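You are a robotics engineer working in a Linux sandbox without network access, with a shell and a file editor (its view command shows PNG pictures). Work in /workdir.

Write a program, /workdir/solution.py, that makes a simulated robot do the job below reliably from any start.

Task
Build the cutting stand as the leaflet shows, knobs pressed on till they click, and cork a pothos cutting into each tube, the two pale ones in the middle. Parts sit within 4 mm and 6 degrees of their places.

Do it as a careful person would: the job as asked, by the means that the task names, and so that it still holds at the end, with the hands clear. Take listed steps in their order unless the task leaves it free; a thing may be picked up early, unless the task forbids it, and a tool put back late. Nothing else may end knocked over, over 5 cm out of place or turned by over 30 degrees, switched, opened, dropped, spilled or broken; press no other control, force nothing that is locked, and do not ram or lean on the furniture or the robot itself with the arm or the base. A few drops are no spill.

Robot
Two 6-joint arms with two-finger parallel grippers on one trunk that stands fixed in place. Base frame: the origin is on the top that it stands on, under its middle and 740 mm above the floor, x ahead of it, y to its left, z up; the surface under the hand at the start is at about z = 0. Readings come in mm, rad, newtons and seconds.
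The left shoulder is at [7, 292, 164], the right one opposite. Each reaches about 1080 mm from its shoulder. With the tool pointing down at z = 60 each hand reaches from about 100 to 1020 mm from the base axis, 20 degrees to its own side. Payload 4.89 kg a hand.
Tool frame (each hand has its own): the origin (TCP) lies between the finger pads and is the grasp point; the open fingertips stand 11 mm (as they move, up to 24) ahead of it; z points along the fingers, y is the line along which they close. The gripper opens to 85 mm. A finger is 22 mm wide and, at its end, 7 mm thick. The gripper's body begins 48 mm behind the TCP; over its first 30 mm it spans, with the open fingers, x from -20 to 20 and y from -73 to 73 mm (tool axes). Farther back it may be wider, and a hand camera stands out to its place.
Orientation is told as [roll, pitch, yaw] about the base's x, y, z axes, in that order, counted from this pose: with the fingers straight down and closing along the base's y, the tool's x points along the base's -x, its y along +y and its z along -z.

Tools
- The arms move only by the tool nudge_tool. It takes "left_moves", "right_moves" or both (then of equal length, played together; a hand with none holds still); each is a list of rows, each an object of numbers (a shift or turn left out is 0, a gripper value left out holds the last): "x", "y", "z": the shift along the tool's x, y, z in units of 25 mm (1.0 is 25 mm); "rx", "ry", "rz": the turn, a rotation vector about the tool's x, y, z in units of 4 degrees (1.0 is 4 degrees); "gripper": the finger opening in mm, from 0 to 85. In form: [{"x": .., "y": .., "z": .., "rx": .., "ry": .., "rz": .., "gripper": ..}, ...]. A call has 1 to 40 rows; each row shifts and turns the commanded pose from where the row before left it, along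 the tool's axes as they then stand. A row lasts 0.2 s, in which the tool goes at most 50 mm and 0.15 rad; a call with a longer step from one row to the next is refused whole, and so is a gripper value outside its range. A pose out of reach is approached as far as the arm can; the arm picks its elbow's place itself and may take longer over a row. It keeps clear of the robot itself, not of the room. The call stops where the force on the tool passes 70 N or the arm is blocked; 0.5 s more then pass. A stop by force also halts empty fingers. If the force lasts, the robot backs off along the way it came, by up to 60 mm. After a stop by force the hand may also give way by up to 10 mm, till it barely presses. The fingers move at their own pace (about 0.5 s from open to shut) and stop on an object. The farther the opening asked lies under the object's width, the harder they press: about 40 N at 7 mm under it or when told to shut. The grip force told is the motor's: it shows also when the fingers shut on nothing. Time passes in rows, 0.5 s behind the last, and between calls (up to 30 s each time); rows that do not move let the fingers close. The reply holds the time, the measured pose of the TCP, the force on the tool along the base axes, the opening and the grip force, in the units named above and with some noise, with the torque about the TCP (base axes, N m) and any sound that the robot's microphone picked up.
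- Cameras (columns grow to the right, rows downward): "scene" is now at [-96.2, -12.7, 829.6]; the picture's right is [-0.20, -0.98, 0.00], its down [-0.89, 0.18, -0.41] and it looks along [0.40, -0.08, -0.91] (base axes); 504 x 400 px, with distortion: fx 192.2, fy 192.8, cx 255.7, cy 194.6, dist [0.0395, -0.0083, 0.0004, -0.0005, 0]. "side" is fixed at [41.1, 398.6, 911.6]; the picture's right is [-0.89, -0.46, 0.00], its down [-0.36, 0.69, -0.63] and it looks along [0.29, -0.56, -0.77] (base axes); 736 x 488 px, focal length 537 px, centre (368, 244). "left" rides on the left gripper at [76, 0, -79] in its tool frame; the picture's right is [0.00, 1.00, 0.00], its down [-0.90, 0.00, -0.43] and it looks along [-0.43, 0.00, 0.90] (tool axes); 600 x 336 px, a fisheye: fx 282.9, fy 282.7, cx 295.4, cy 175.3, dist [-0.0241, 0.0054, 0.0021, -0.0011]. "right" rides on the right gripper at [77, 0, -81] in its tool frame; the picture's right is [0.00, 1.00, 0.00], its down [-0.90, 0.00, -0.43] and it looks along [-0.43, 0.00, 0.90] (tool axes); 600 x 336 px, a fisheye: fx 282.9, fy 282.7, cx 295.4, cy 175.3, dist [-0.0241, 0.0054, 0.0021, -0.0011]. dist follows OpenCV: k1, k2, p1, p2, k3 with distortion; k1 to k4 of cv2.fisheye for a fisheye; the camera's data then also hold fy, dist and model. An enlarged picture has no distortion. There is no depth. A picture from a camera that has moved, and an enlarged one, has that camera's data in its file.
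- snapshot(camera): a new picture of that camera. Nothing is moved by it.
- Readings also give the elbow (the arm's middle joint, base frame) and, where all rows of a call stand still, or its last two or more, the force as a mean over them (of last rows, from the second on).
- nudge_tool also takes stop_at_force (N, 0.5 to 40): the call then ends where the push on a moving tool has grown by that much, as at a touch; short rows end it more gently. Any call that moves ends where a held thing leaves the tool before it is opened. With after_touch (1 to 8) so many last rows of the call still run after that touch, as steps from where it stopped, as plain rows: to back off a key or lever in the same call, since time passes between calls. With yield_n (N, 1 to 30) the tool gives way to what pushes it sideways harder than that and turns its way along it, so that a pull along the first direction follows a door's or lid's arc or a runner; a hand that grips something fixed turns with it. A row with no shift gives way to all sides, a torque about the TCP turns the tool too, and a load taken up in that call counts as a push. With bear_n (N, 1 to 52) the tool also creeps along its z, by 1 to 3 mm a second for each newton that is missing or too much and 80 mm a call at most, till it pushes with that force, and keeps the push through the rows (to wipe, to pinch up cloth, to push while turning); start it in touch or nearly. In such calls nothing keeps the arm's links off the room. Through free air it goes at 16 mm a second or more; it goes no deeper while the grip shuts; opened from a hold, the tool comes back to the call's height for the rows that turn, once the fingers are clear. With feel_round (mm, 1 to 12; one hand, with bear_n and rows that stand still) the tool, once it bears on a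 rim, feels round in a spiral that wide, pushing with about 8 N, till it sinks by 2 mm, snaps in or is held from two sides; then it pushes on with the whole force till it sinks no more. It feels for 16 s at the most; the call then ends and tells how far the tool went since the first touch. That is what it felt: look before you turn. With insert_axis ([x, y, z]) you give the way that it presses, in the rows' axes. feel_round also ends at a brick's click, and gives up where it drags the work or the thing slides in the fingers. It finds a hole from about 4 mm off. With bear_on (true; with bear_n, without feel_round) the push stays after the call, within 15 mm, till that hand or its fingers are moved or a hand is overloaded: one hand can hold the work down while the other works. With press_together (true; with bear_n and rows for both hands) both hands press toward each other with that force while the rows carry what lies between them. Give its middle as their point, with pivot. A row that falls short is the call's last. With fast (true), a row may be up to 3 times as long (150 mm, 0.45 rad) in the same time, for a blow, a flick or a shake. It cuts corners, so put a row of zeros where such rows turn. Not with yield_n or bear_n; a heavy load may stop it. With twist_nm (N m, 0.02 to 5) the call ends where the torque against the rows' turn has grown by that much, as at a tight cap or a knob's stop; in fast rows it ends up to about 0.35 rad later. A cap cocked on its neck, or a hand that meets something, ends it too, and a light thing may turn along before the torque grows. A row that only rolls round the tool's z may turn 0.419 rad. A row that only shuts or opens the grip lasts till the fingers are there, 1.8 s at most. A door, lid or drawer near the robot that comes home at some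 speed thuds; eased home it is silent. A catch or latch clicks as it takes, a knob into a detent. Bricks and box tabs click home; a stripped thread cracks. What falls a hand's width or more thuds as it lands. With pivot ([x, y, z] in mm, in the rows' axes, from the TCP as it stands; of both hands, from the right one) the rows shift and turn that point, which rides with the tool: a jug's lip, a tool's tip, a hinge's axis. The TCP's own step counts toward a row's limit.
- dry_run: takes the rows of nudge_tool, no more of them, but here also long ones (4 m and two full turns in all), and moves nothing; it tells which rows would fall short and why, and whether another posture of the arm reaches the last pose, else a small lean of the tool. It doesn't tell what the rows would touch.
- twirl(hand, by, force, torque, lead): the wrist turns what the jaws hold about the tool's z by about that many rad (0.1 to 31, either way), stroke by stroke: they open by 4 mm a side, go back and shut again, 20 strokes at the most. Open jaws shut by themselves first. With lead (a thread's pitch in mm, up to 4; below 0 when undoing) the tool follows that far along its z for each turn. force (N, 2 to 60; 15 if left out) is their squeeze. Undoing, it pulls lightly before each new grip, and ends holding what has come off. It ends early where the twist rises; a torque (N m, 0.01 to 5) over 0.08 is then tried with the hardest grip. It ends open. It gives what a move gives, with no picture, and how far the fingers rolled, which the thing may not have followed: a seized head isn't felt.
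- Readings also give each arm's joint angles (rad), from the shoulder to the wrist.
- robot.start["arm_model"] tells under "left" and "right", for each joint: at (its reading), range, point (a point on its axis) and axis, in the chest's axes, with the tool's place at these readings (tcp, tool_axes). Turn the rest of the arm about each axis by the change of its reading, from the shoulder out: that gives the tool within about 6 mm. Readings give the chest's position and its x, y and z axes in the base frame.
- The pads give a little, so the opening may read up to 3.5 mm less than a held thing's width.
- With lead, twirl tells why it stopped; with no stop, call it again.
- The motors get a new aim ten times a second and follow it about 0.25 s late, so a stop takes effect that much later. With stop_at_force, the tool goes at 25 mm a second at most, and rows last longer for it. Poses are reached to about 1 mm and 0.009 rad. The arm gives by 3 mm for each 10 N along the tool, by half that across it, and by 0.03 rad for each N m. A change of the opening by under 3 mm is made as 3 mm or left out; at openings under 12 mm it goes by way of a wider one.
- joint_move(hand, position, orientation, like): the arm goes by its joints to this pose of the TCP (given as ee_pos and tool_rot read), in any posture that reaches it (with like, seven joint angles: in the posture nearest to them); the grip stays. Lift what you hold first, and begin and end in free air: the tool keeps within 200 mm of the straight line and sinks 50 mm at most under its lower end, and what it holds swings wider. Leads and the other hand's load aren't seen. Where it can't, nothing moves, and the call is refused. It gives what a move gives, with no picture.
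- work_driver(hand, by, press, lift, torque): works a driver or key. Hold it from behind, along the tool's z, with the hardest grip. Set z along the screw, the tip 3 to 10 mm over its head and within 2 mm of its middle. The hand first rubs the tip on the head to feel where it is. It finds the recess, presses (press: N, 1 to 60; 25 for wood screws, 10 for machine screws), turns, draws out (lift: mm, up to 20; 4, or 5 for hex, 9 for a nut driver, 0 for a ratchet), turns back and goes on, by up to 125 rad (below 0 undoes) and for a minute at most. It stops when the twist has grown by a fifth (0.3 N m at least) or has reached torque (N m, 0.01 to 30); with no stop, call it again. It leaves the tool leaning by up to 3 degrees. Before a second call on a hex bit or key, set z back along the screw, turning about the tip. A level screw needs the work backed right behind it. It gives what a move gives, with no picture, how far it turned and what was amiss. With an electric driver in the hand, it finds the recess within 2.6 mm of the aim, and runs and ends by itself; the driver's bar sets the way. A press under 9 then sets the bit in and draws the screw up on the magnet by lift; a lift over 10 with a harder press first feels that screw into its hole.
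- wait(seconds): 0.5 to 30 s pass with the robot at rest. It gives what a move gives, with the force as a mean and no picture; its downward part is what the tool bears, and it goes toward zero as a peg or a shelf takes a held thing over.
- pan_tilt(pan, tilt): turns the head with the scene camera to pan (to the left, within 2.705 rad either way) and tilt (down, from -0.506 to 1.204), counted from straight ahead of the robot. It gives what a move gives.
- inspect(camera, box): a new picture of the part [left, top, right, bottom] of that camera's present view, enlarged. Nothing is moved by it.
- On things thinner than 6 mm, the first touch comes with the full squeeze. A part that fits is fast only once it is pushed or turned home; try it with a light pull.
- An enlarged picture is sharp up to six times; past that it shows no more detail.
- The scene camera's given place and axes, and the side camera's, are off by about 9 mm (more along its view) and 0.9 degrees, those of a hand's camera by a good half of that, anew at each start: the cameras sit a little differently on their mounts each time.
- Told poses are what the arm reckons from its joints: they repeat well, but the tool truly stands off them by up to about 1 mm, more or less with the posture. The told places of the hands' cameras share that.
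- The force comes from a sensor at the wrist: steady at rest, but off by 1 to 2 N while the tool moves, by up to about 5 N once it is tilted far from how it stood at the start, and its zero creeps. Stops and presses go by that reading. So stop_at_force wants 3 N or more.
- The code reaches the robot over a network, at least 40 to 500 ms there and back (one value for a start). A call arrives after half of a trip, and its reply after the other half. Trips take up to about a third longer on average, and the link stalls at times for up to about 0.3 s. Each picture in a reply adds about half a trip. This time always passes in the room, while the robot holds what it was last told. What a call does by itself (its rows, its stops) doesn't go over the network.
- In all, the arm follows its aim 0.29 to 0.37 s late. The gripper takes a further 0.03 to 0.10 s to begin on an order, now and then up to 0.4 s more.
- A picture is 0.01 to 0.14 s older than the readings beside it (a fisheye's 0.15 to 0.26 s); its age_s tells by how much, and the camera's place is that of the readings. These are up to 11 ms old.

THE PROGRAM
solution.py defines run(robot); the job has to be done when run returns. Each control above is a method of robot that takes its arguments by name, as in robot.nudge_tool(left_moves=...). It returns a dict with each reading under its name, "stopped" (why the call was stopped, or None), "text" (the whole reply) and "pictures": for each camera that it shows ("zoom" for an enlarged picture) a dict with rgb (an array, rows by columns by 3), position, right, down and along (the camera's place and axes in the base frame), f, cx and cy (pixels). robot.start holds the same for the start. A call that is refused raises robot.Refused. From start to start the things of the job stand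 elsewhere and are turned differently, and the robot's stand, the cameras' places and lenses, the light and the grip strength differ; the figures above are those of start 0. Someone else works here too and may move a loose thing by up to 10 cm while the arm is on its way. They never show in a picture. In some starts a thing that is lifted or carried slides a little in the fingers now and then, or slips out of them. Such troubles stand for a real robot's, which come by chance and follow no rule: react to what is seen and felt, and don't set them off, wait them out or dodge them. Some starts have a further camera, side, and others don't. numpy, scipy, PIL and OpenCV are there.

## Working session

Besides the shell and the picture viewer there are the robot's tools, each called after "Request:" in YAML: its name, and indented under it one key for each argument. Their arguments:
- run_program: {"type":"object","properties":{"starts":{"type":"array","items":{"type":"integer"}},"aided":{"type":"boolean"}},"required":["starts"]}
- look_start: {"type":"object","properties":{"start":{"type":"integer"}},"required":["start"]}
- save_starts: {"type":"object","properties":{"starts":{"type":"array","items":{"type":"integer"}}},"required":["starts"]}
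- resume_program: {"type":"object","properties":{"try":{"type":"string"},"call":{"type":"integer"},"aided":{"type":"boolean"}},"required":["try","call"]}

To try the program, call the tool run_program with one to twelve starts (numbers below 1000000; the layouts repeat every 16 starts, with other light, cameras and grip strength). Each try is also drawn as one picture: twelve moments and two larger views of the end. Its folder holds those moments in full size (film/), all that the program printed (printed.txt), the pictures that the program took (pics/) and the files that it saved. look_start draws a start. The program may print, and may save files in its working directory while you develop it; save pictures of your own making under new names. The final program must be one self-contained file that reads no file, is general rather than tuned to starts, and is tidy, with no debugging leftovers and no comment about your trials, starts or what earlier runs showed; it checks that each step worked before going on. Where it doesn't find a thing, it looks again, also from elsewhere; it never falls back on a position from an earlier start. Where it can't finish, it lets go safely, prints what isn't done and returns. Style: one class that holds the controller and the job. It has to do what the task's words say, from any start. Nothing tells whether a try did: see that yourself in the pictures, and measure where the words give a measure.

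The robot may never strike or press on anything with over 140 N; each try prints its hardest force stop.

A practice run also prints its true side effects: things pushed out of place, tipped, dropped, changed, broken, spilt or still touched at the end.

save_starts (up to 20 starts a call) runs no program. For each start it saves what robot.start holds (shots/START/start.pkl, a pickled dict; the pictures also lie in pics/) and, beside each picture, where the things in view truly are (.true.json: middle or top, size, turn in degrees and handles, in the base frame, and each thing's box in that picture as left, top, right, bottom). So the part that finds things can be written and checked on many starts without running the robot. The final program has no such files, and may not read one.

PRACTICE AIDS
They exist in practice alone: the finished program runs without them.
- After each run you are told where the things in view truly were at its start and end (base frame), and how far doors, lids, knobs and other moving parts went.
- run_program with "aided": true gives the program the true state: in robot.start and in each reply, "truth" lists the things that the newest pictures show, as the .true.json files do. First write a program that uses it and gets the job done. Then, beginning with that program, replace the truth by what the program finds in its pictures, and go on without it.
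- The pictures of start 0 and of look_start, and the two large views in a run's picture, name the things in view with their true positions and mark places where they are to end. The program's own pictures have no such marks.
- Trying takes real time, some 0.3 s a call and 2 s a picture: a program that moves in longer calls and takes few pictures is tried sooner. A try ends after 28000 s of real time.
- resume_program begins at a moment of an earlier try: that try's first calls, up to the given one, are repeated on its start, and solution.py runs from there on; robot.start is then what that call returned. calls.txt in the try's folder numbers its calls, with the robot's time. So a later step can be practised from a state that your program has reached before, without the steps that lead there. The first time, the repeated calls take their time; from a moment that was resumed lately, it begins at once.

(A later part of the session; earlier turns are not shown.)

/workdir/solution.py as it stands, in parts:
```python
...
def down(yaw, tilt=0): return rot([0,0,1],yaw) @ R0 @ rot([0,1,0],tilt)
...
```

View /workdir/v/a.png

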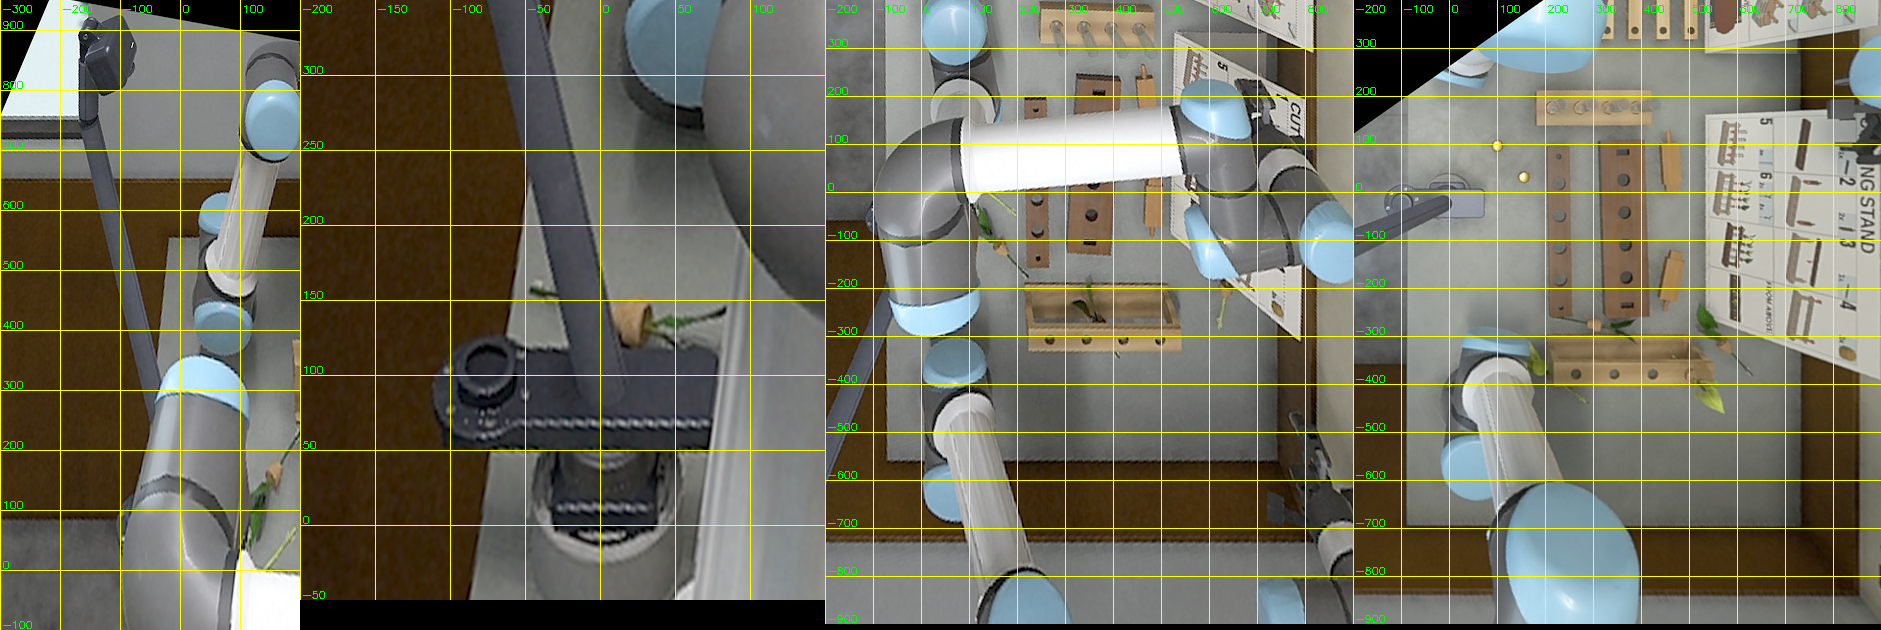

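```bash
cd /workdir
cat > dev/p1_geom.py <<'EOF'
"""Builds the cutting stand of the leaflet and corks a pothos cutting into each tube.

Lengths are in mm, angles in rad unless a name says degrees. A pose is a 4 x 4 matrix in the base frame.
"""
import itertools
from types import SimpleNamespace

import cv2
import numpy as np
from scipy import ndimage
from scipy.spatial.transform import Rotation

X, Y, Z = np.eye(3)
HANDS = ("left", "right")
FINGERS_DOWN = np.diag([-1.0, 1.0, -1.0])


# ---------------------------------------------------------------- poses

def unit(v):
    return v / (np.linalg.norm(v, axis=-1, keepdims=True) + 1e-12)


def turn(axis, degrees):
    return Rotation.from_rotvec(unit(np.asarray(axis, float)) * np.radians(degrees)).as_matrix()


def pose(place=(0, 0, 0), axes=None):
    T = np.eye(4)
    T[:3, 3] = place
    if axes is not None:
        T[:3, :3] = axes
    return T


def flat_pose(x, y, z, degrees):
    return pose((x, y, z), turn(Z, degrees))


def yaw_of(T):
    return np.degrees(np.arctan2(T[1, 0], T[0, 0]))


def carry(T, points):
    """Points given in the frame T, told in T's parent frame."""
    return np.asarray(points, float) @ T[:3, :3].T + T[:3, 3]


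def shifted(T, by):
    T = T.copy()
    T[..., :3, 3] += by
    return T


def axes_along(z, x_hint=X):
    """Right-handed axes with the given z, and x as near the hint as can be."""
    z = unit(np.asarray(z, float))
    y = np.cross(z, x_hint)
    y = unit(y if np.linalg.norm(y) > 1e-3 else np.cross(z, np.roll(x_hint, 1) + 0.1))
    return np.column_stack([np.cross(y, z), y, z])


def angle_between(a, b):
    return np.degrees(np.arccos(np.clip(np.sum(unit(a) * unit(b), axis=-1), -1, 1)))


def apart(A, B):
    """Distance (mm) and turn (degrees) between two poses."""
    return (np.linalg.norm(A[:3, 3] - B[:3, 3]),
            np.degrees(Rotation.from_matrix(A[:3, :3].T @ B[:3, :3]).magnitude()))


def between(A, B, shares):
    """Poses at these shares of the straight way from A to B."""
    shares = np.asarray(shares, float)[:, None]
    spin = Rotation.from_matrix(A[:3, :3].T @ B[:3, :3]).as_rotvec()
    T = np.tile(np.eye(4), (len(shares), 1, 1))
    T[:, :3, :3] = A[:3, :3] @ Rotation.from_rotvec(shares * spin).as_matrix()
    T[:, :3, 3] = A[:3, 3] + shares * (B[:3, 3] - A[:3, 3])
    return T


# ---------------------------------------------------------------- the arm and what it may hit

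def make_arm(hand, start):
    model = start["arm_model"][hand]
    point, axis = np.array(model["point"]), np.array(model["axis"])
    across = axis[1]
    upper = point[3] - point[0] - across * ((point[3] - point[0]) @ across)
    side = abs((point[5] - point[0]) @ across)
    return SimpleNamespace(
        sign=1 if hand == "right" else -1, base=point[0] + start["chest position"],
        limits=np.array(model["range"])[[0, 1, 3, 4, 5, 6]], upper=np.linalg.norm(upper),
        fore=np.linalg.norm(point[4] - point[3]), side=side, wrist=(point[6] - point[5]) @ unit(axis[5]) * (-1 if hand == "right" else 1),
        tool=np.linalg.norm(np.array(model["tcp"]) - point[6]) + 100.0)


def joints_for(arm, T):
    """Joint angles for tool poses (n, 4, 4), elbow up, and which of them are well within the arm's range."""
    x, z = T[:, :3, 0], T[:, :3, 2]
    wrist = T[:, :3, 3] - arm.tool * z - arm.base
    out2 = wrist[:, 0] ** 2 + wrist[:, 1] ** 2 - arm.side ** 2
    out = np.sqrt(np.maximum(out2, 1))
    swing = np.arctan2(wrist[:, 1], wrist[:, 0]) - np.arctan2(arm.sign * arm.side, out)
    swing = (swing + np.pi) % (2 * np.pi) - np.pi
    ahead = np.column_stack([np.cos(swing), np.sin(swing), 0 * swing])
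    across = np.cross(Z, ahead)
    bend = np.arccos(np.clip(arm.sign * np.sum(across * z, 1), -1, 1))
    pitch = np.arctan2(-np.sum(z * ahead, 1), -z[:, 2])
    link = ahead * np.cos(pitch)[:, None] - Z * np.sin(pitch)[:, None]
    r, h = out - arm.wrist * np.cos(pitch), wrist[:, 2] + arm.wrist * np.sin(pitch)
    cosine = (r * r + h * h - arm.upper ** 2 - arm.fore ** 2) / (2 * arm.upper * arm.fore)
    elbow = np.arccos(np.clip(cosine, -1, 1))
    lift = np.arctan2(r, h) - np.arctan2(arm.fore * np.sin(elbow), arm.upper + arm.fore * np.cos(elbow))
    low = arm.limits[3, 0] - 0.15
    nod = (lift + elbow - pitch - low) % (2 * np.pi) + low
    roll = arm.sign * np.arctan2(-np.sum(x * np.cross(z, link), 1), -np.sum(x * link, 1))
    Q = np.column_stack([arm.sign * swing, lift, elbow, nod, bend, roll])
    inside = np.all((Q > arm.limits[:, 0] + 0.08) & (Q < arm.limits[:, 1] - 0.08), axis=1)
    return Q, inside & (out2 > 70 ** 2) & (elbow > 0.3) & (np.sin(bend) > 0.35)


def arm_at(arm, Q):
    """Tool poses and the places of the arm's joints for joint angles (n, 6)."""
    swing, lift, elbow, nod, bend, roll = (Q[:, [k]] for k in range(6))
    ahead = np.hstack([np.cos(swing), arm.sign * np.sin(swing), 0 * swing])
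    side = arm.sign * np.cross(Z, ahead)
    knee = arm.base + arm.upper * (ahead * np.sin(lift) + Z * np.cos(lift))
    fore = knee + arm.fore * (ahead * np.sin(lift + elbow) + Z * np.cos(lift + elbow))
    pitch = lift + elbow - nod
    link = ahead * np.cos(pitch) - Z * np.sin(pitch)
    z = side * np.cos(bend) - (ahead * np.sin(pitch) + Z * np.cos(pitch)) * np.sin(bend)
    x = -link * np.cos(roll) - arm.sign * np.cross(z, link) * np.sin(roll)
    wrist = fore + arm.side * side + arm.wrist * link
    T = np.tile(np.eye(4), (len(Q), 1, 1))
    T[:, :3] = np.stack([x, np.cross(z, x), z, wrist + arm.tool * z], axis=2)
    return T, SimpleNamespace(side=side, knee=knee, fore=fore, link=link, wrist=wrist, z=z)


def arm_rods(arm, joints):
    """The arm up to the gripper as (from, to, radius, number of balls)."""
    j, base = joints, arm.base + 0 * joints.side
    return [(base + 70 * j.side, base + 150 * j.side, 62, 3),
            (base + 138 * j.side, j.knee + 138 * j.side, 50, 9),
            (j.knee + 150 * j.side, j.knee + 10 * j.side, 62, 4),
            (j.knee + 7 * j.side, j.fore + 7 * j.side, 43, 10),
            (j.fore - 15 * j.side, j.fore + arm.side * j.side, 44, 5),
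            (j.wrist - (arm.wrist + 18) * j.link, j.wrist, 43, 4),
            (j.wrist - 18 * j.z, j.wrist + 75 * j.z, 42, 4)]


def fingertip(opening):
    """How far the fingertips stand ahead of the TCP at this opening."""
    return 24.3 - 57.15 + np.sqrt(57.15 ** 2 - (opening / 2 - 6.2) ** 2)


def pad_balls(opening):
    """The finger ends as balls (x, y, z, radius) in the tool frame."""
    tip, half, balls = fingertip(opening), opening / 2, []
    for s in (-1, 1):
        balls += [(x, s * (half + y), tip - 1.2, 1.2) for x in (-9.8, 9.8) for y in (1.2, 5.8)]
        balls += [(x, s * (half + 3.5), tip - 3.5, 3.5) for x in (-7.5, -2.5, 2.5, 7.5)]
        balls += [(x, s * (half + 7), tip - z, 7) for x in (-4.5, 4.5) for z in (12, 21, 30)]
    return np.array(balls)


def hand_balls(opening):
    """The gripper behind the finger ends, with its camera, as balls in the tool frame."""
    tip, half = fingertip(opening), opening / 2
    balls = [(0, 0, -118, 40), (0, 0, -145, 40), (-44, 0, -94, 20), (-44, 0, -114, 20), (80, 0, -100, 23),
             (52, 0, -117, 13), (0, 0, -67, 22)]
    for s in (-1, 1):
        knuckle = np.array([0, s * (half + 24), tip - 49])
        outer = np.array([0, s * (59 + 0.11 * opening), -72 - 0.18 * opening])
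        balls += [(*(knuckle + k * (outer - knuckle)), 9) for k in (0, 0.33, 0.67, 1)]
        balls += [(x, s * (half + 8), tip - 42, 9) for x in (-7, 7)]
        balls += [(x, s * (half / 2 + 11), tip / 2 - 55, 9) for x in (-11, 11)]
        balls += [(0, s * 20, -70, 23), (0, s * 26, -90, 23)]
    return np.array(balls, float)


def placed_balls(T, balls):
    return balls[:, :3] @ T[:, :3, :3].transpose(0, 2, 1) + T[:, None, :3, 3]


def block(T, half, rounding=0.0):
    """An obstacle: a box about the pose T, grown by a radius."""
    return T, np.asarray(half, float), rounding


def rod(a, b, radius):
    a, b = np.asarray(a, float), np.asarray(b, float)
    return block(pose((a + b) / 2, axes_along(b - a + 1e-6)), (0, 0, np.linalg.norm(b - a) / 2), radius)


def gap(centres, radii, blocks):
    """The least distance between each set of balls (n, m, 3) and the blocks."""
    least = np.full(len(centres), 1e3)
    if not centres.size:
        return least
    middle = centres.mean(1)
    spread = (np.linalg.norm(centres - middle[:, None], axis=2) + radii).max(1)
    for T, half, rounding in blocks:
        rough = np.linalg.norm(np.maximum(np.abs((middle - T[:3, 3]) @ T[:3, :3]) - half, 0), axis=1)
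        near = np.flatnonzero(rough - spread - rounding < 60)
        if len(near):
            q = np.abs((centres[near] - T[:3, 3]) @ T[:3, :3]) - half
            d = np.linalg.norm(np.maximum(q, 0), axis=2) + np.minimum(q.max(2), 0) - rounding - radii
            least[near] = np.minimum(least[near], d.min(1))
    return least


def rod_gap(centres, radii, a, b, radius):
    """The least distance between each set of balls and its own rod from a to b."""
    along = (b - a)[:, None]
    share = np.clip(np.sum((centres - a[:, None]) * along, 2) / np.sum(along * along, 2), 0, 1)
    return (np.linalg.norm(centres - a[:, None] - share[..., None] * along, axis=2) - radii - radius).min(1)


def trunk_blocks(arms):
    """The head's mast and the feet of the arms."""
    blocks = [rod((0, 0, 0), (0, 0, 30), 50), block(pose((-18, 0, 78)), (92, 28, 22), 4),
              rod((0, 0, 90), (-155, 0, 760), 26), rod((-130, 0, 830), (-130, 0, 880), 80)]
    for arm in arms:
        blocks += [rod(arm.base * (1, 1, 0), arm.base + 10 * Z, 62), rod(arm.base * (1, 1, 0) - 30 * Z, arm.base * (1, 1, 0), 78)]
    return blocks
EOF
python3 - <<'EOF'
import sys,pickle; sys.path.insert(0,'dev')
from p1_geom import *
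for s in (0,6,11):
  st=pickle.load(open(f'shots/{s}/start.pkl','rb'))
  for h in HANDS:
    a=make_arm(h,st); T=pose(st[h+'_ee_pos'],Rotation.from_euler('xyz',st[h+'_tool_rot']).as_matrix()@FINGERS_DOWN)
    Q,ok=joints_for(a,T[None]); print(np.round([a.upper,a.fore,a.side,a.wrist,a.tool],1),a.base,np.round(Q,3),ok,st[h+'_joint angles'],np.abs(arm_at(a,Q)[0][0]-T).max())
L=pickle.load(open('runs/006_start19/log.pkl','rb')); a=make_arm('left',st)
for l in L[4::3]:
    s=l['last'];h='left';T=pose(s[h+'_ee_pos'],Rotation.from_euler('xyz',s[h+'_tool_rot']).as_matrix()@FINGERS_DOWN)
    Q,ok=joints_for(a,T[None]); print(np.round(Q,3),ok,s[h+'_joint angles'],np.abs(arm_at(a,Q)[0][0]-T).max())
EOF
```

```text
[425.  392.  134.  100.  242.1] [ 60.  420.1 164. ] [[0.391 0.004 1.432 1.436 1.571 0.391]] [ True] [0.391, 0.003, 0.0, 1.433, 1.435, 1.571, 0.391] 5.684341886080802e-14
[425.  392.  134.1 100.  242.1] [  60.  -419.9  164. ] [[ 0.066 -0.091  1.51   1.419  1.571  0.066]] [ True] [0.066, -0.091, 0.0, 1.51, 1.419, 1.571, 0.066] 1.1368683772161603e-13
[425.1 392.  133.9 100.  242. ] [ 60.2 419.9 164. ] [[-0.052  0.093  1.409  1.502  1.571 -0.052]] [ True] [-0.052, 0.094, 0.0, 1.408, 1.503, 1.571, -0.052] 1.1368683772161603e-13
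[425.  392.1 134.  100.  242.1] [  60.2 -420.1  164. ] [[0.194 0.025 1.485 1.512 1.569 0.196]] [ True] [0.194, 0.026, 0.0, 1.484, 1.511, 1.569, 0.195] 1.1368683772161603e-13
[425.  392.  134.   99.9 242. ] [ 60.  420.1 163.7] [[-0.524  0.054  1.706  1.76   1.571 -0.524]] [ True] [-0.524, 0.054, 0.0, 1.707, 1.759, 1.571, -0.524] 1.1368683772161603e-13
[425. 392. 134. 100. 242.] [  60.  -419.9  163.7] [[0.734 0.156 1.495 1.653 1.572 0.732]] [ True] [0.733, 0.157, 0.0, 1.496, 1.655, 1.571, 0.731] 7.105427357601002e-14
[[ 0.539  0.312  1.136  0.733  1.196 -1.174]] [ True] [0.539, 0.311, 0.0, 1.136, 0.735, 1.197, -1.175] 1.1368683772161603e-13
[[ 0.712 -0.392  2.07   2.107  1.531  3.056]] [False] [0.712, -0.393, 0.0, 2.072, 2.108, 1.532, 3.056] 1.7053025658242404e-13
[[0.819 0.063 1.855 1.919 1.568 2.386]] [ True] [0.819, 0.063, 0.0, 1.857, 1.918, 1.567, 2.386] 1.4210854715202004e-13
[[0.428 0.537 1.262 0.976 1.241 0.292]] [ True] [0.428, 0.538, 0.0, 1.264, 0.976, 1.241, 0.291] 5.684341886080802e-14
```

```bash
cd /workdir; python3 - <<'EOF'
import re
s=open('dev/p1_geom.py').read()
s=s.replace('''    side = abs((point[5] - point[0]) @ across)
    return SimpleNamespace(
        sign=1 if hand == "right" else -1, base=point[0] + start["chest position"],
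        limits=np.array(model["range"])[[0, 1, 3, 4, 5, 6]], upper=np.linalg.norm(upper),
        fore=np.linalg.norm(point[4] - point[3]), side=side, wrist=(point[6] - point[5]) @ unit(axis[5]) * (-1 if hand == "right" else 1),
        tool=np.linalg.norm(np.array(model["tcp"]) - point[6]) + 100.0)
''','''    wrist = abs((point[6] - point[5]) @ axis[5])
    return SimpleNamespace(
        sign=1 if hand == "right" else -1, base=point[0] + start["chest position"],
        limits=np.array(model["range"])[[0, 1, 3, 4, 5, 6]], upper=np.linalg.norm(upper),
        fore=np.linalg.norm(point[4] - point[3]), side=abs((point[5] - point[0]) @ across), wrist=wrist,
        tool=abs((model["tcp"] - point[5]) @ axis[6]))
''')
open('dev/p1_geom.py','w').write(s)
EOF
cat > dev/p5_motion.py <<'EOF'


class CuttingStand:
    """The controller of both arms, and the job."""

    def __init__(self, robot):
        self.robot, self.state = robot, robot.start
        self.arms = {hand: make_arm(hand, robot.start) for hand in HANDS}
        self.aim = {hand: self.tool(hand) for hand in HANDS}
        self.opening = {hand: 85.0 for hand in HANDS}
        self.load = {hand: np.zeros((0, 4)) for hand in HANDS}
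        self.mount = {hand: np.linalg.inv(self.tool(hand)) @ told_camera(robot.start["pictures"][hand]) for hand in HANDS}
        self.eye = {hand: SimpleNamespace(fix=np.eye(4), cast=None) for hand in HANDS}
        self.blocks = {"trunk": trunk_blocks(self.arms.values()), "room": room_blocks(None, None)}
        self.random = np.random.default_rng(0)
        self.begin()

    # ------------------------------------------------------------ moving

    def tool(self, hand):
        axes = Rotation.from_euler("xyz", self.state[hand + "_tool_rot"]).as_matrix() @ FINGERS_DOWN
        return pose(self.state[hand + "_ee_pos"], axes)

    def force(self, hand):
        return np.array(self.state[hand + "_wrist_force"])

    def width(self, hand):
        return self.state[hand + "_grip_width"]

    def joints(self, hand):
        return joints_for(self.arms[hand], self.aim[hand][None])[0][0]

    def send(self, hand, poses, opening=None, **options):
        """Plays tool poses, one a row. Returns why the robot stopped early, or None."""
        rows, last = [], self.aim[hand]
        for T in poses:
            shift = last[:3, :3].T @ (T[:3, 3] - last[:3, 3]) / 25
            spin = np.degrees(Rotation.from_matrix(last[:3, :3].T @ T[:3, :3]).as_rotvec()) / 4
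            rows.append(dict(zip(("x", "y", "z", "rx", "ry", "rz"), map(float, (*shift, *spin)))))
            last = T
        if opening is not None:
            rows[0]["gripper"] = self.opening[hand] = float(opening)
        for first in range(0, len(rows), 40):
            self.state = self.robot.nudge_tool(**{hand + "_moves": rows[first:first + 40]}, **options)
            if self.state["stopped"]:
                break
        off, twist = apart(last, self.tool(hand))
        drifted = self.state["stopped"] or off > 2.5 or twist > 1.2
        self.aim[hand] = self.tool(hand) if drifted else last.copy()
        return self.state["stopped"]

    def slide(self, hand, goal, speed=150, **options):
        """Moves the tool on a straight line, at this speed in mm a second."""
        way, twist = apart(self.aim[hand], goal)
        rows = int(np.ceil(max(way / (0.2 * speed), twist / 7, 1)))
        return self.send(hand, between(self.aim[hand], goal, np.arange(1, rows + 1) / rows), **options)

    def grip(self, hand, opening):
        self.send(hand, [self.aim[hand]], opening)

    def obstacles(self, without=()):
        return [b for name, blocks in self.blocks.items() if name not in without for b in blocks]

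    def clearance(self, hand, Q, opening, load, without=(), other_arm=True):
        """How far the arm, its gripper and its load stay from everything, for each row of joint angles."""
        arm, blocks = self.arms[hand], self.obstacles(without)
        T, joints = arm_at(arm, Q)
        rods = arm_rods(arm, joints)
        links = [(a + k * (b - a), radius + 8) for a, b, radius, count in rods for k in np.linspace(0, 1, count)]
        centres, radii = np.stack([c for c, _ in links], 1), np.array([r for _, r in links], float)
        body = hand_balls(opening) + (0, 0, 0, 2)
        balls = np.vstack([pad_balls(opening), body, load])
        at = placed_balls(T, balls)
        if other_arm:
            other = HANDS[hand == "left"]
            T2, joints2 = arm_at(self.arms[other], self.joints(other)[None])
            blocks += [rod(a[0], b[0], radius + 20) for a, b, radius, _ in arm_rods(self.arms[other], joints2)]
            blocks += [block(T2[0] @ pose((20, 0, -65)), (70, 65, 85), 25)]
        moving = sum(count for *_, count in rods[:2])
        least = np.minimum(gap(at, balls[:, 3], blocks), gap(centres[:, moving:], radii[moving:], blocks))
        fixed = self.blocks["trunk"]
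        least = np.minimum(least, gap(centres[:, :moving], radii[:moving], [b for b in blocks if not any(b is f for f in fixed)]))
        for a, b, radius, _ in rods[:2] + rods[3:4]:
            least = np.minimum(least, rod_gap(at, balls[:, 3], a, b, radius + 10))
        wrist = rods[-1][3]
        for a, b, radius, _ in rods[:2]:
            least = np.minimum(least, rod_gap(centres[:, -wrist:], radii[-wrist:], a, b, radius + 4))
        return least

    def room_at(self, hand, T, opening, load, without=(), other_arm=True):
        """The clearance at each of the tool poses; far below zero where a pose is out of reach."""
        Q, reached = joints_for(self.arms[hand], T)
        room = np.full(len(T), -1e3)
        if reached.any():
            room[reached] = self.clearance(hand, Q[reached], opening, load, without, other_arm)
        return room

    def route(self, hand, goal, opening):
        """Joint angles, closely spaced, along a free way to the goal pose; None if no way is found."""
        arm, start = self.arms[hand], self.aim[hand]
        (first, last), (_, reached) = joints_for(arm, np.stack([start, goal]))
        if not reached:
            return None
        ends = self.clearance(hand, np.stack([first, last]), opening, self.load[hand])

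        def free(corners):
            Q = np.vstack([np.linspace(a, b, int(np.abs((b - a) * (60, 60, 45, 30, 25, 16)).max()) + 2)
                           for a, b in zip(corners, corners[1:])])
            T = arm_at(arm, Q)[0]
            gone = np.r_[0, np.cumsum(np.linalg.norm(np.diff(T[:, :3, 3], axis=0), axis=1))]
            wanted = np.minimum(25, np.minimum(ends[0] + 0.1 * gone, ends[1] + 0.1 * (gone[-1] - gone))) - 1.5
            return Q if np.all(self.clearance(hand, Q, opening, self.load[hand]) >= wanted) else None

        def ways():
            for up in sorted(itertools.product((0, 50, 110, 190, 300), repeat=2), key=sum):
                Q, reached = joints_for(arm, np.stack([shifted(start, up[0] * Z), shifted(goal, up[1] * Z)]))
                if reached[1] and (reached[0] or not up[0]):
                    yield [first, *Q, last]
            for _ in range(250):
                poses = np.stack([shifted(T, self.random.uniform((-60, -120, 0), (200, 120, 300))) for T in (start, goal)])
                Q, reached = joints_for(arm, poses)
                middle = np.array([Q[:, 0].mean(), -0.1, 1.5, 1.4, np.pi / 2, Q[:, 5].mean()])
                if reached.all():
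                    yield [first, *Q, last]
                    yield [first, Q[0], middle, Q[1], last]

        return next((Q for Q in map(free, ways()) if Q is not None), None)

    def travel(self, hand, goal, opening=None):
        """Takes the tool round everything known to the goal pose. Returns whether it got there."""
        widest = self.width(hand) if opening is None else max(opening, self.width(hand))
        Q = self.route(hand, goal, min(widest, 85))
        if Q is None and self.park(HANDS[hand == "left"]):
            Q = self.route(hand, goal, min(widest, 85))
        if Q is None:
            return False
        T = arm_at(self.arms[hand], Q)[0]
        spins = Rotation.from_matrix(T[:-1, :3, :3].transpose(0, 2, 1) @ T[1:, :3, :3]).magnitude()
        steps = np.maximum(np.linalg.norm(np.diff(T[:, :3, 3], axis=0), axis=1) / 45, spins / 0.135)
        gone = np.r_[0, np.cumsum(np.maximum(steps, np.abs(np.diff(Q, axis=0)).max(1) / 0.2) + 1e-9)]
        rows = np.arange(int(np.ceil(gone[-1])) + 2)
        pace = np.minimum(1, np.minimum(rows + 1, len(rows) - rows) / 3)
        marks = np.cumsum(pace) / pace.sum() * gone[-1]
        poses = arm_at(self.arms[hand], np.column_stack([np.interp(marks, gone, q) for q in Q.T]))[0]
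        poses[-1] = goal
        stopped = self.send(hand, [*poses, goal], opening)
        off, twist = apart(goal, self.tool(hand))
        return not stopped and off < 4 and twist < 2

    def park(self, hand):
        """Folds the arm up on its own side, if it isn't there yet. Returns whether it moved."""
        swing = -0.5 if hand == "left" else -0.1
        rest = arm_at(self.arms[hand], np.array([[swing, -0.4, 1.45, 1.05, np.pi / 2, 0.0]]))[0][0]
        if apart(rest, self.aim[hand])[0] < 5 or self.route(hand, rest, min(self.width(hand), 85)) is None:
            return False
        return self.travel(hand, rest)

    # ------------------------------------------------------------ looking

    def shoot(self, hand, box=NARROW):
        """An enlarged picture from a hand's camera, as a view."""
        picture = self.robot.inspect(camera=hand, box=list(box))["pictures"]["zoom"]
        return make_view(picture, self.eye[hand], self.mount[hand], self.width(hand))

    def tool_for_view(self, hand, target, distance, yaw, lean=0.0, heading=0.0):
        """The tool pose from which the camera looks at the target, leaning by that much from straight down."""
        axes = turn(Z, heading) @ turn(Y, lean) @ turn(Z, yaw - heading) @ np.column_stack([Y, X, -Z])
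        return pose(np.asarray(target, float) - distance * axes[:, 2], axes) @ np.linalg.inv(self.mount[hand])
EOF
cat > dev/p2_tmp.py <<'EOF'

NARROW, WIDE = (180, 55, 410, 285), (130, 0, 460, 330)
def told_camera(picture):
    axes = np.column_stack([picture["right"], picture["down"], picture["along"]])
    return pose(picture["position"], Rotation.from_matrix(axes).as_matrix())
def room_blocks(back, right):
    back, right = back or 740, right or -560
    return [block(pose((0,0,-500)),(3000,3000,500)), block(pose((back+500,0,0)),(500,3000,3000)), block(pose((0,right-500,0)),(3000,500,3000))]
def make_view(picture, eye, mount, opening):
    return dict(pic=picture, mount=mount, opening=opening)
EOF
cat dev/p1_geom.py dev/p2_tmp.py dev/p5_motion.py > solution.py; cat >> solution.py <<'EOF'
    def begin(self):
        self.blocks['all']=[block(pose((330,0,0)),(400,900,200)), block(pose((680,0,0)),(70,900,268))]
def run(robot):
    import pickle,time
    t0=time.time()
    s=CuttingStand(robot); log=[]
    s.park('left')
    plan={'right':[((480,-330,0),520,0,0,0,WIDE),((230,-330,0),520,0,0,0,WIDE),((200,-90,0),520,40,0,0,WIDE),((450,-70,0),520,0,0,0,WIDE),((300,-20,0),400,-75,0,0,WIDE),((300,-20,0),380,90,0,0,WIDE)],
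          'left':[((430,100,0),520,0,0,0,WIDE),((400,320,0),520,0,0,0,WIDE),((170,220,0),520,-40,0,0,WIDE),((300,20,0),400,75,0,0,WIDE),((300,20,0),380,-90,0,0,WIDE)]}
    for h in ('right','left'):
        for tgt,d,yaw,lean,head,box in plan[h]:
            T=s.tool_for_view(h,tgt,d,yaw,lean,head)
            ok=s.travel(h,T)
            print(h,tgt,ok,np.round(s.tool(h)[:3,3]-T[:3,3],1),np.round(apart(T,s.tool(h))[1],2),s.state['stopped'],s.state['time_s'])
            if ok: log.append(dict(hand=h,**s.shoot(h,box)))
        s.park(h)
    pickle.dump(log,open('log.pkl','wb')); print(time.time()-t0)
EOF
```

```text
(no output)
```

Request:
run_program:
  starts: [4]

```text
start 4: the program ran to its end; ended at 0 s after 0 calls; force stops 0; side effects: none; picture: runs/007_start4/film.png
truly, at the start (base frame, mm): stand plinth middle [346.0, 52.0, 14.0], turned -94.0 degrees; wooden upright middle [457.0, 191.0, 9.0], turned 96.0 degrees; wooden upright middle [471.0, -41.0, 9.0], turned -92.0 degrees; tube rail middle [229.0, 9.0, 8.0], turned -89.0 degrees; glass tube middle [266.0, 348.0, 79.0], turned 88.0 degrees; glass tube middle [322.0, 347.0, 79.0], turned 88.0 degrees; glass tube middle [378.0, 345.0, 79.0], turned 88.0 degrees; glass tube middle [434.0, 343.0, 79.0], turned 88.0 degrees; dark pothos cutting middle [153.0, -123.0, 14.0], turned -133.0 degrees; pale pothos cutting middle [114.0, 23.0, 33.0], turned 48.0 degrees; pale pothos cutting middle [626.0, -215.0, 12.0], turned -6.0 degrees; dark pothos cutting middle [357.0, -277.0, 21.0], turned -151.0 degrees; brass knob middle [91.0, 25.0, 12.0], turned 49.0 degrees; brass knob middle [88.0, 195.0, 12.0], turned 147.0 degrees; cutting holder middle [353.0, -242.0, 51.0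], turned -90.0 degrees; tube holder middle [350.0, 346.0, 21.0], turned -92.0 degrees
truly, at the end (base frame, mm): stand plinth middle [346.0, 52.0, 14.0], turned -94.0 degrees; wooden upright middle [457.0, 191.0, 9.0], turned 96.0 degrees; wooden upright middle [471.0, -41.0, 9.0], turned -92.0 degrees; tube rail middle [229.0, 9.0, 8.0], turned -89.0 degrees; glass tube middle [266.0, 348.0, 79.0], turned 88.0 degrees; glass tube middle [322.0, 347.0, 79.0], turned 88.0 degrees; glass tube middle [378.0, 345.0, 79.0], turned 88.0 degrees; glass tube middle [434.0, 343.0, 79.0], turned 88.0 degrees; dark pothos cutting middle [153.0, -123.0, 14.0], turned -133.0 degrees; pale pothos cutting middle [114.0, 23.0, 33.0], turned 48.0 degrees; pale pothos cutting middle [626.0, -215.0, 12.0], turned -6.0 degrees; dark pothos cutting middle [357.0, -277.0, 21.0], turned -151.0 degrees; brass knob middle [91.0, 25.0, 12.0], turned 49.0 degrees; brass knob middle [88.0, 195.0, 12.0], turned 147.0 degrees; cutting holder middle [353.0, -242.0, 51.0], turned -90.0 degrees; tube holder middle [350.0, 346.0, 21.0], turned -92.0 degrees
right (480, -330, 0) False [ 139.6   47.1 -142.2] 25.42 None 0.0
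right (230, -330, 0) False [ 389.6   47.1 -142.2] 25.42 None 0.0
right (200, -90, 0) False [ 428.  -214.5 -142.2] 47.11 None 0.0
right (450, -70, 0) False [ 169.6 -212.9 -142.2] 25.42 None 0.0
right (300, -20, 0) False [ 343.9 -229.8  -22.2] 78.59 None 0.0
right (300, -20, 0) False [ 354.1 -296.    -2.2] 92.77 None 0.0
left (430, 100, 0) False [ 47.8 264.9 -15.8] 25.51 None 0.0
left (400, 320, 0) False [ 77.8  44.9 -15.8] 25.51 None 0.0
left (170, 220, 0) False [315.7 166.6 -15.8] 47.21 None 0.0
left (300, 20, 0) False [202.7 312.3 104.2] 78.56 None 0.0
left (300, 20, 0) False [211.6 378.5 124.2] 92.85 None 0.0
27.222093105316162
```

```bash
cd /workdir; cat > dev/fake.py <<'EOF'
import pickle,numpy as np,copy
from scipy.spatial.transform import Rotation as Rot
R0=np.diag([-1.,1,-1])
class Fake:
    class Refused(Exception): pass
    def __init__(s,n):
        s.start=pickle.load(open(f'/workdir/shots/{n}/start.pkl','rb')); s.st=dict(s.start)
    def nudge_tool(s,left_moves=None,right_moves=None,**k):
        s.st=dict(s.st)
        for h,m in (('left',left_moves),('right',right_moves)):
            if not m: continue
            p=np.array(s.st[h+'_ee_pos']); R=Rot.from_euler('xyz',s.st[h+'_tool_rot']).as_matrix()@R0
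            for r in m:
                d=25*np.array([r.get(a,0) for a in 'xyz']); w=np.radians(4)*np.array([r.get('r'+a,0) for a in 'xyz'])
                assert np.linalg.norm(d)<=50 and np.linalg.norm(w)<=0.15,(d,w)
                p=p+R@d; R=R@Rot.from_rotvec(w).as_matrix(); s.st['time_s']+=0.2
                if 'gripper' in r: s.st[h+'_grip_width']=r['gripper']
            s.st[h+'_ee_pos']=list(p); s.st[h+'_tool_rot']=list(Rot.from_matrix(R@R0).as_euler('xyz'))
        s.st['time_s']+=0.5
        return s.st
    def inspect(s,**k): return {'pictures':{'zoom':None}}
EOF
sed -i "s/block(pose((330,0,0)),(400,900,200))/block(pose((510,0,0)),(220,900,200)), block(pose((200,0,0)),(100,900,90))/" solution.py
cd /tmp; python3 - <<'EOF' | cut -c1-100
import sys; sys.path[:0]=['/workdir','/workdir/dev']
import solution,fake,io,contextlib
for n in range(16):
    b=io.StringIO()
    with contextlib.redirect_stdout(b): solution.run(fake.Fake(n))
    L=b.getvalue().split('\n'); print(n,[l[:24] for l in L if 'False' in l],L[-3][-18:],L[-2][:4])
EOF
```

```text
0 ['right (230, -330, 0) Fal', 'right (200, -90, 0) Fals', 'right (450, -70, 0) Fals', 'right (300, 
1 ['right (230, -330, 0) Fal', 'right (200, -90, 0) Fals', 'right (450, -70, 0) Fals', 'right (300, 
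2 ['right (480, -330, 0) Fal', 'right (230, -330, 0) Fal', 'right (200, -90, 0) Fals', 'right (450, 
3 ['right (230, -330, 0) Fal', 'right (200, -90, 0) Fals', 'right (450, -70, 0) Fals', 'right (300, 
4 ['right (230, -330, 0) Fal', 'right (200, -90, 0) Fals', 'right (450, -70, 0) Fals', 'right (300, 
5 ['right (480, -330, 0) Fal', 'right (230, -330, 0) Fal', 'right (200, -90, 0) Fals', 'right (450, 
6 ['right (480, -330, 0) Fal', 'right (230, -330, 0) Fal', 'left (430, 100, 0) False', 'left (400, 3
7 ['right (480, -330, 0) Fal', 'right (230, -330, 0) Fal', 'right (200, -90, 0) Fals', 'right (450, 
8 ['right (480, -330, 0) Fal', 'right (230, -330, 0) Fal', 'right (200, -90, 0) Fals', 'right (450, 
9 ['right (480, -330, 0) Fal', 'right (230, -330, 0) Fal', 'right (200, -90, 0) Fals', 'right (450, 
10 ['right (480, -330, 0) Fal', 'right (230, -330, 0) Fal', 'left (400, 320, 0) False']  32.09999999
11 ['right (230, -330, 0) Fal', 'right (200, -90, 0) Fals', 'right (450, -70, 0) Fals', 'right (300,
12 ['right (480, -330, 0) Fal', 'right (230, -330, 0) Fal', 'right (200, -90, 0) Fals', 'right (450,
13 ['right (480, -330, 0) Fal', 'right (230, -330, 0) Fal', 'left (400, 320, 0) False']  32.09999999
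14 ['right (230, -330, 0) Fal', 'right (200, -90, 0) Fals', 'right (450, -70, 0) Fals', 'right (300,
15 ['right (480, -330, 0) Fal', 'right (230, -330, 0) Fal', 'left (400, 320, 0) False'] 32.299999999
```

```bash
cd /tmp; python3 - <<'EOF' | cut -c1-160
import sys; sys.path[:0]=['/workdir','/workdir/dev']
from solution import *
import fake
s=CuttingStand(fake.Fake(0))
def rep(h,T):
    Q,ok=joints_for(s.arms[h],T[None]); names=list(s.blocks)
    print(h,np.round(T[:3,3]),np.round(Q[0],2),ok,{n:int(s.clearance(h,Q,85,s.load[h],[m for m in names if m!=n],False)[0]) for n in names+['self']},int(s.clearance(h,Q,85,s.load[h],names,True)[0]))
rep('left',s.aim['left']);rep('right',s.aim['right'])
print(s.park('left'))
rep('left',arm_at(s.arms['left'], np.array([[-.5, -0.4, 1.45, 1.05, np.pi / 2, 0.0]]))[0][0])
rep('right',arm_at(s.arms['right'], np.array([[-.1, -0.4, 1.45, 1.05, np.pi / 2, 0.0]]))[0][0])
for t in [(480,-330,0),(230,-330,0),(200,-90,0)]:
    rep('right',s.tool_for_view('right',t,520,0))
rep('left',s.tool_for_view('left',(400,320,0),520,0))
EOF
```

```text
left [462. 109. 400.] [0.39 0.   1.43 1.44 1.57 0.39] [ True] {'trunk': 93, 'room': 93, 'all': 29, 'self': 93} 93
right [ 499. -256.  404.] [ 0.07 -0.09  1.51  1.42  1.57  0.07] [ True] {'trunk': 93, 'room': 77, 'all': 16, 'self': 93} 93
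False
left [365. 434. 508.] [-0.5  -0.4   1.45  1.05  1.57 -0.  ] [ True] {'trunk': 93, 'room': 93, 'all': 4, 'self': 93} 93
right [ 347. -314.  509.] [-0.1  -0.4   1.45  1.05  1.57  0.  ] [ True] {'trunk': 93, 'room': 55, 'all': 8, 'self': 93} 93
right [ 514. -329.  414.] [-0.08  0.19  1.15  0.89  1.6  -0.07] [ True] {'trunk': 91, 'room': 36, 'all': 9, 'self': 91} 91
right [ 264. -329.  414.] [-0.15 -0.41  1.67  0.82  1.63 -0.13] [ True] {'trunk': 81, 'room': 44, 'all': 6, 'self': 81} 81
right [234. -89. 414.] [ 0.56 -0.15  1.5   0.97  1.34  0.51] [ True] {'trunk': 107, 'room': 44, 'all': 36, 'self': 107} 74
left [434. 321. 416.] [-0.07 -0.01  1.35  0.9   1.6  -0.06] [ True] {'trunk': 91, 'room': 91, 'all': 9, 'self': 91} 91
```

```bash
cd /workdir; sed -i "s/least = np.minimum(least, gap(centres\[:, :moving\]/least = np.minimum(least, 5 * gap(centres[:, :moving]/" dev/p5_motion.py solution.py; sed -i "s/, block(pose((200,0,0)),(100,900,90))//" solution.py
cd /tmp; python3 - <<'EOF' | cut -c1-140
import sys; sys.path[:0]=['/workdir','/workdir/dev']
import solution,fake,io,contextlib
for n in range(16):
    b=io.StringIO()
    with contextlib.redirect_stdout(b): solution.run(fake.Fake(n))
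    L=b.getvalue().split('\n'); print(n,[l[:24] for l in L if 'False' in l],L[-3][-18:],L[-2][:4])
EOF
```

```text
0 []  41.50000000000006 0.12
1 []  41.70000000000006 0.11
2 []  40.90000000000005 0.11
3 [] 40.700000000000045 0.11
4 []  40.90000000000005 0.11
5 [] 41.300000000000054 0.11
6 []  41.10000000000005 0.11
7 []  40.90000000000005 0.11
8 [] 41.300000000000054 0.11
9 []  41.50000000000006 0.11
10 [] 41.300000000000054 0.11
11 []  42.50000000000006 0.11
12 [] 41.300000000000054 0.11
13 []  41.10000000000005 0.11
14 []  41.70000000000006 0.11
15 [] 41.300000000000054 0.12
```

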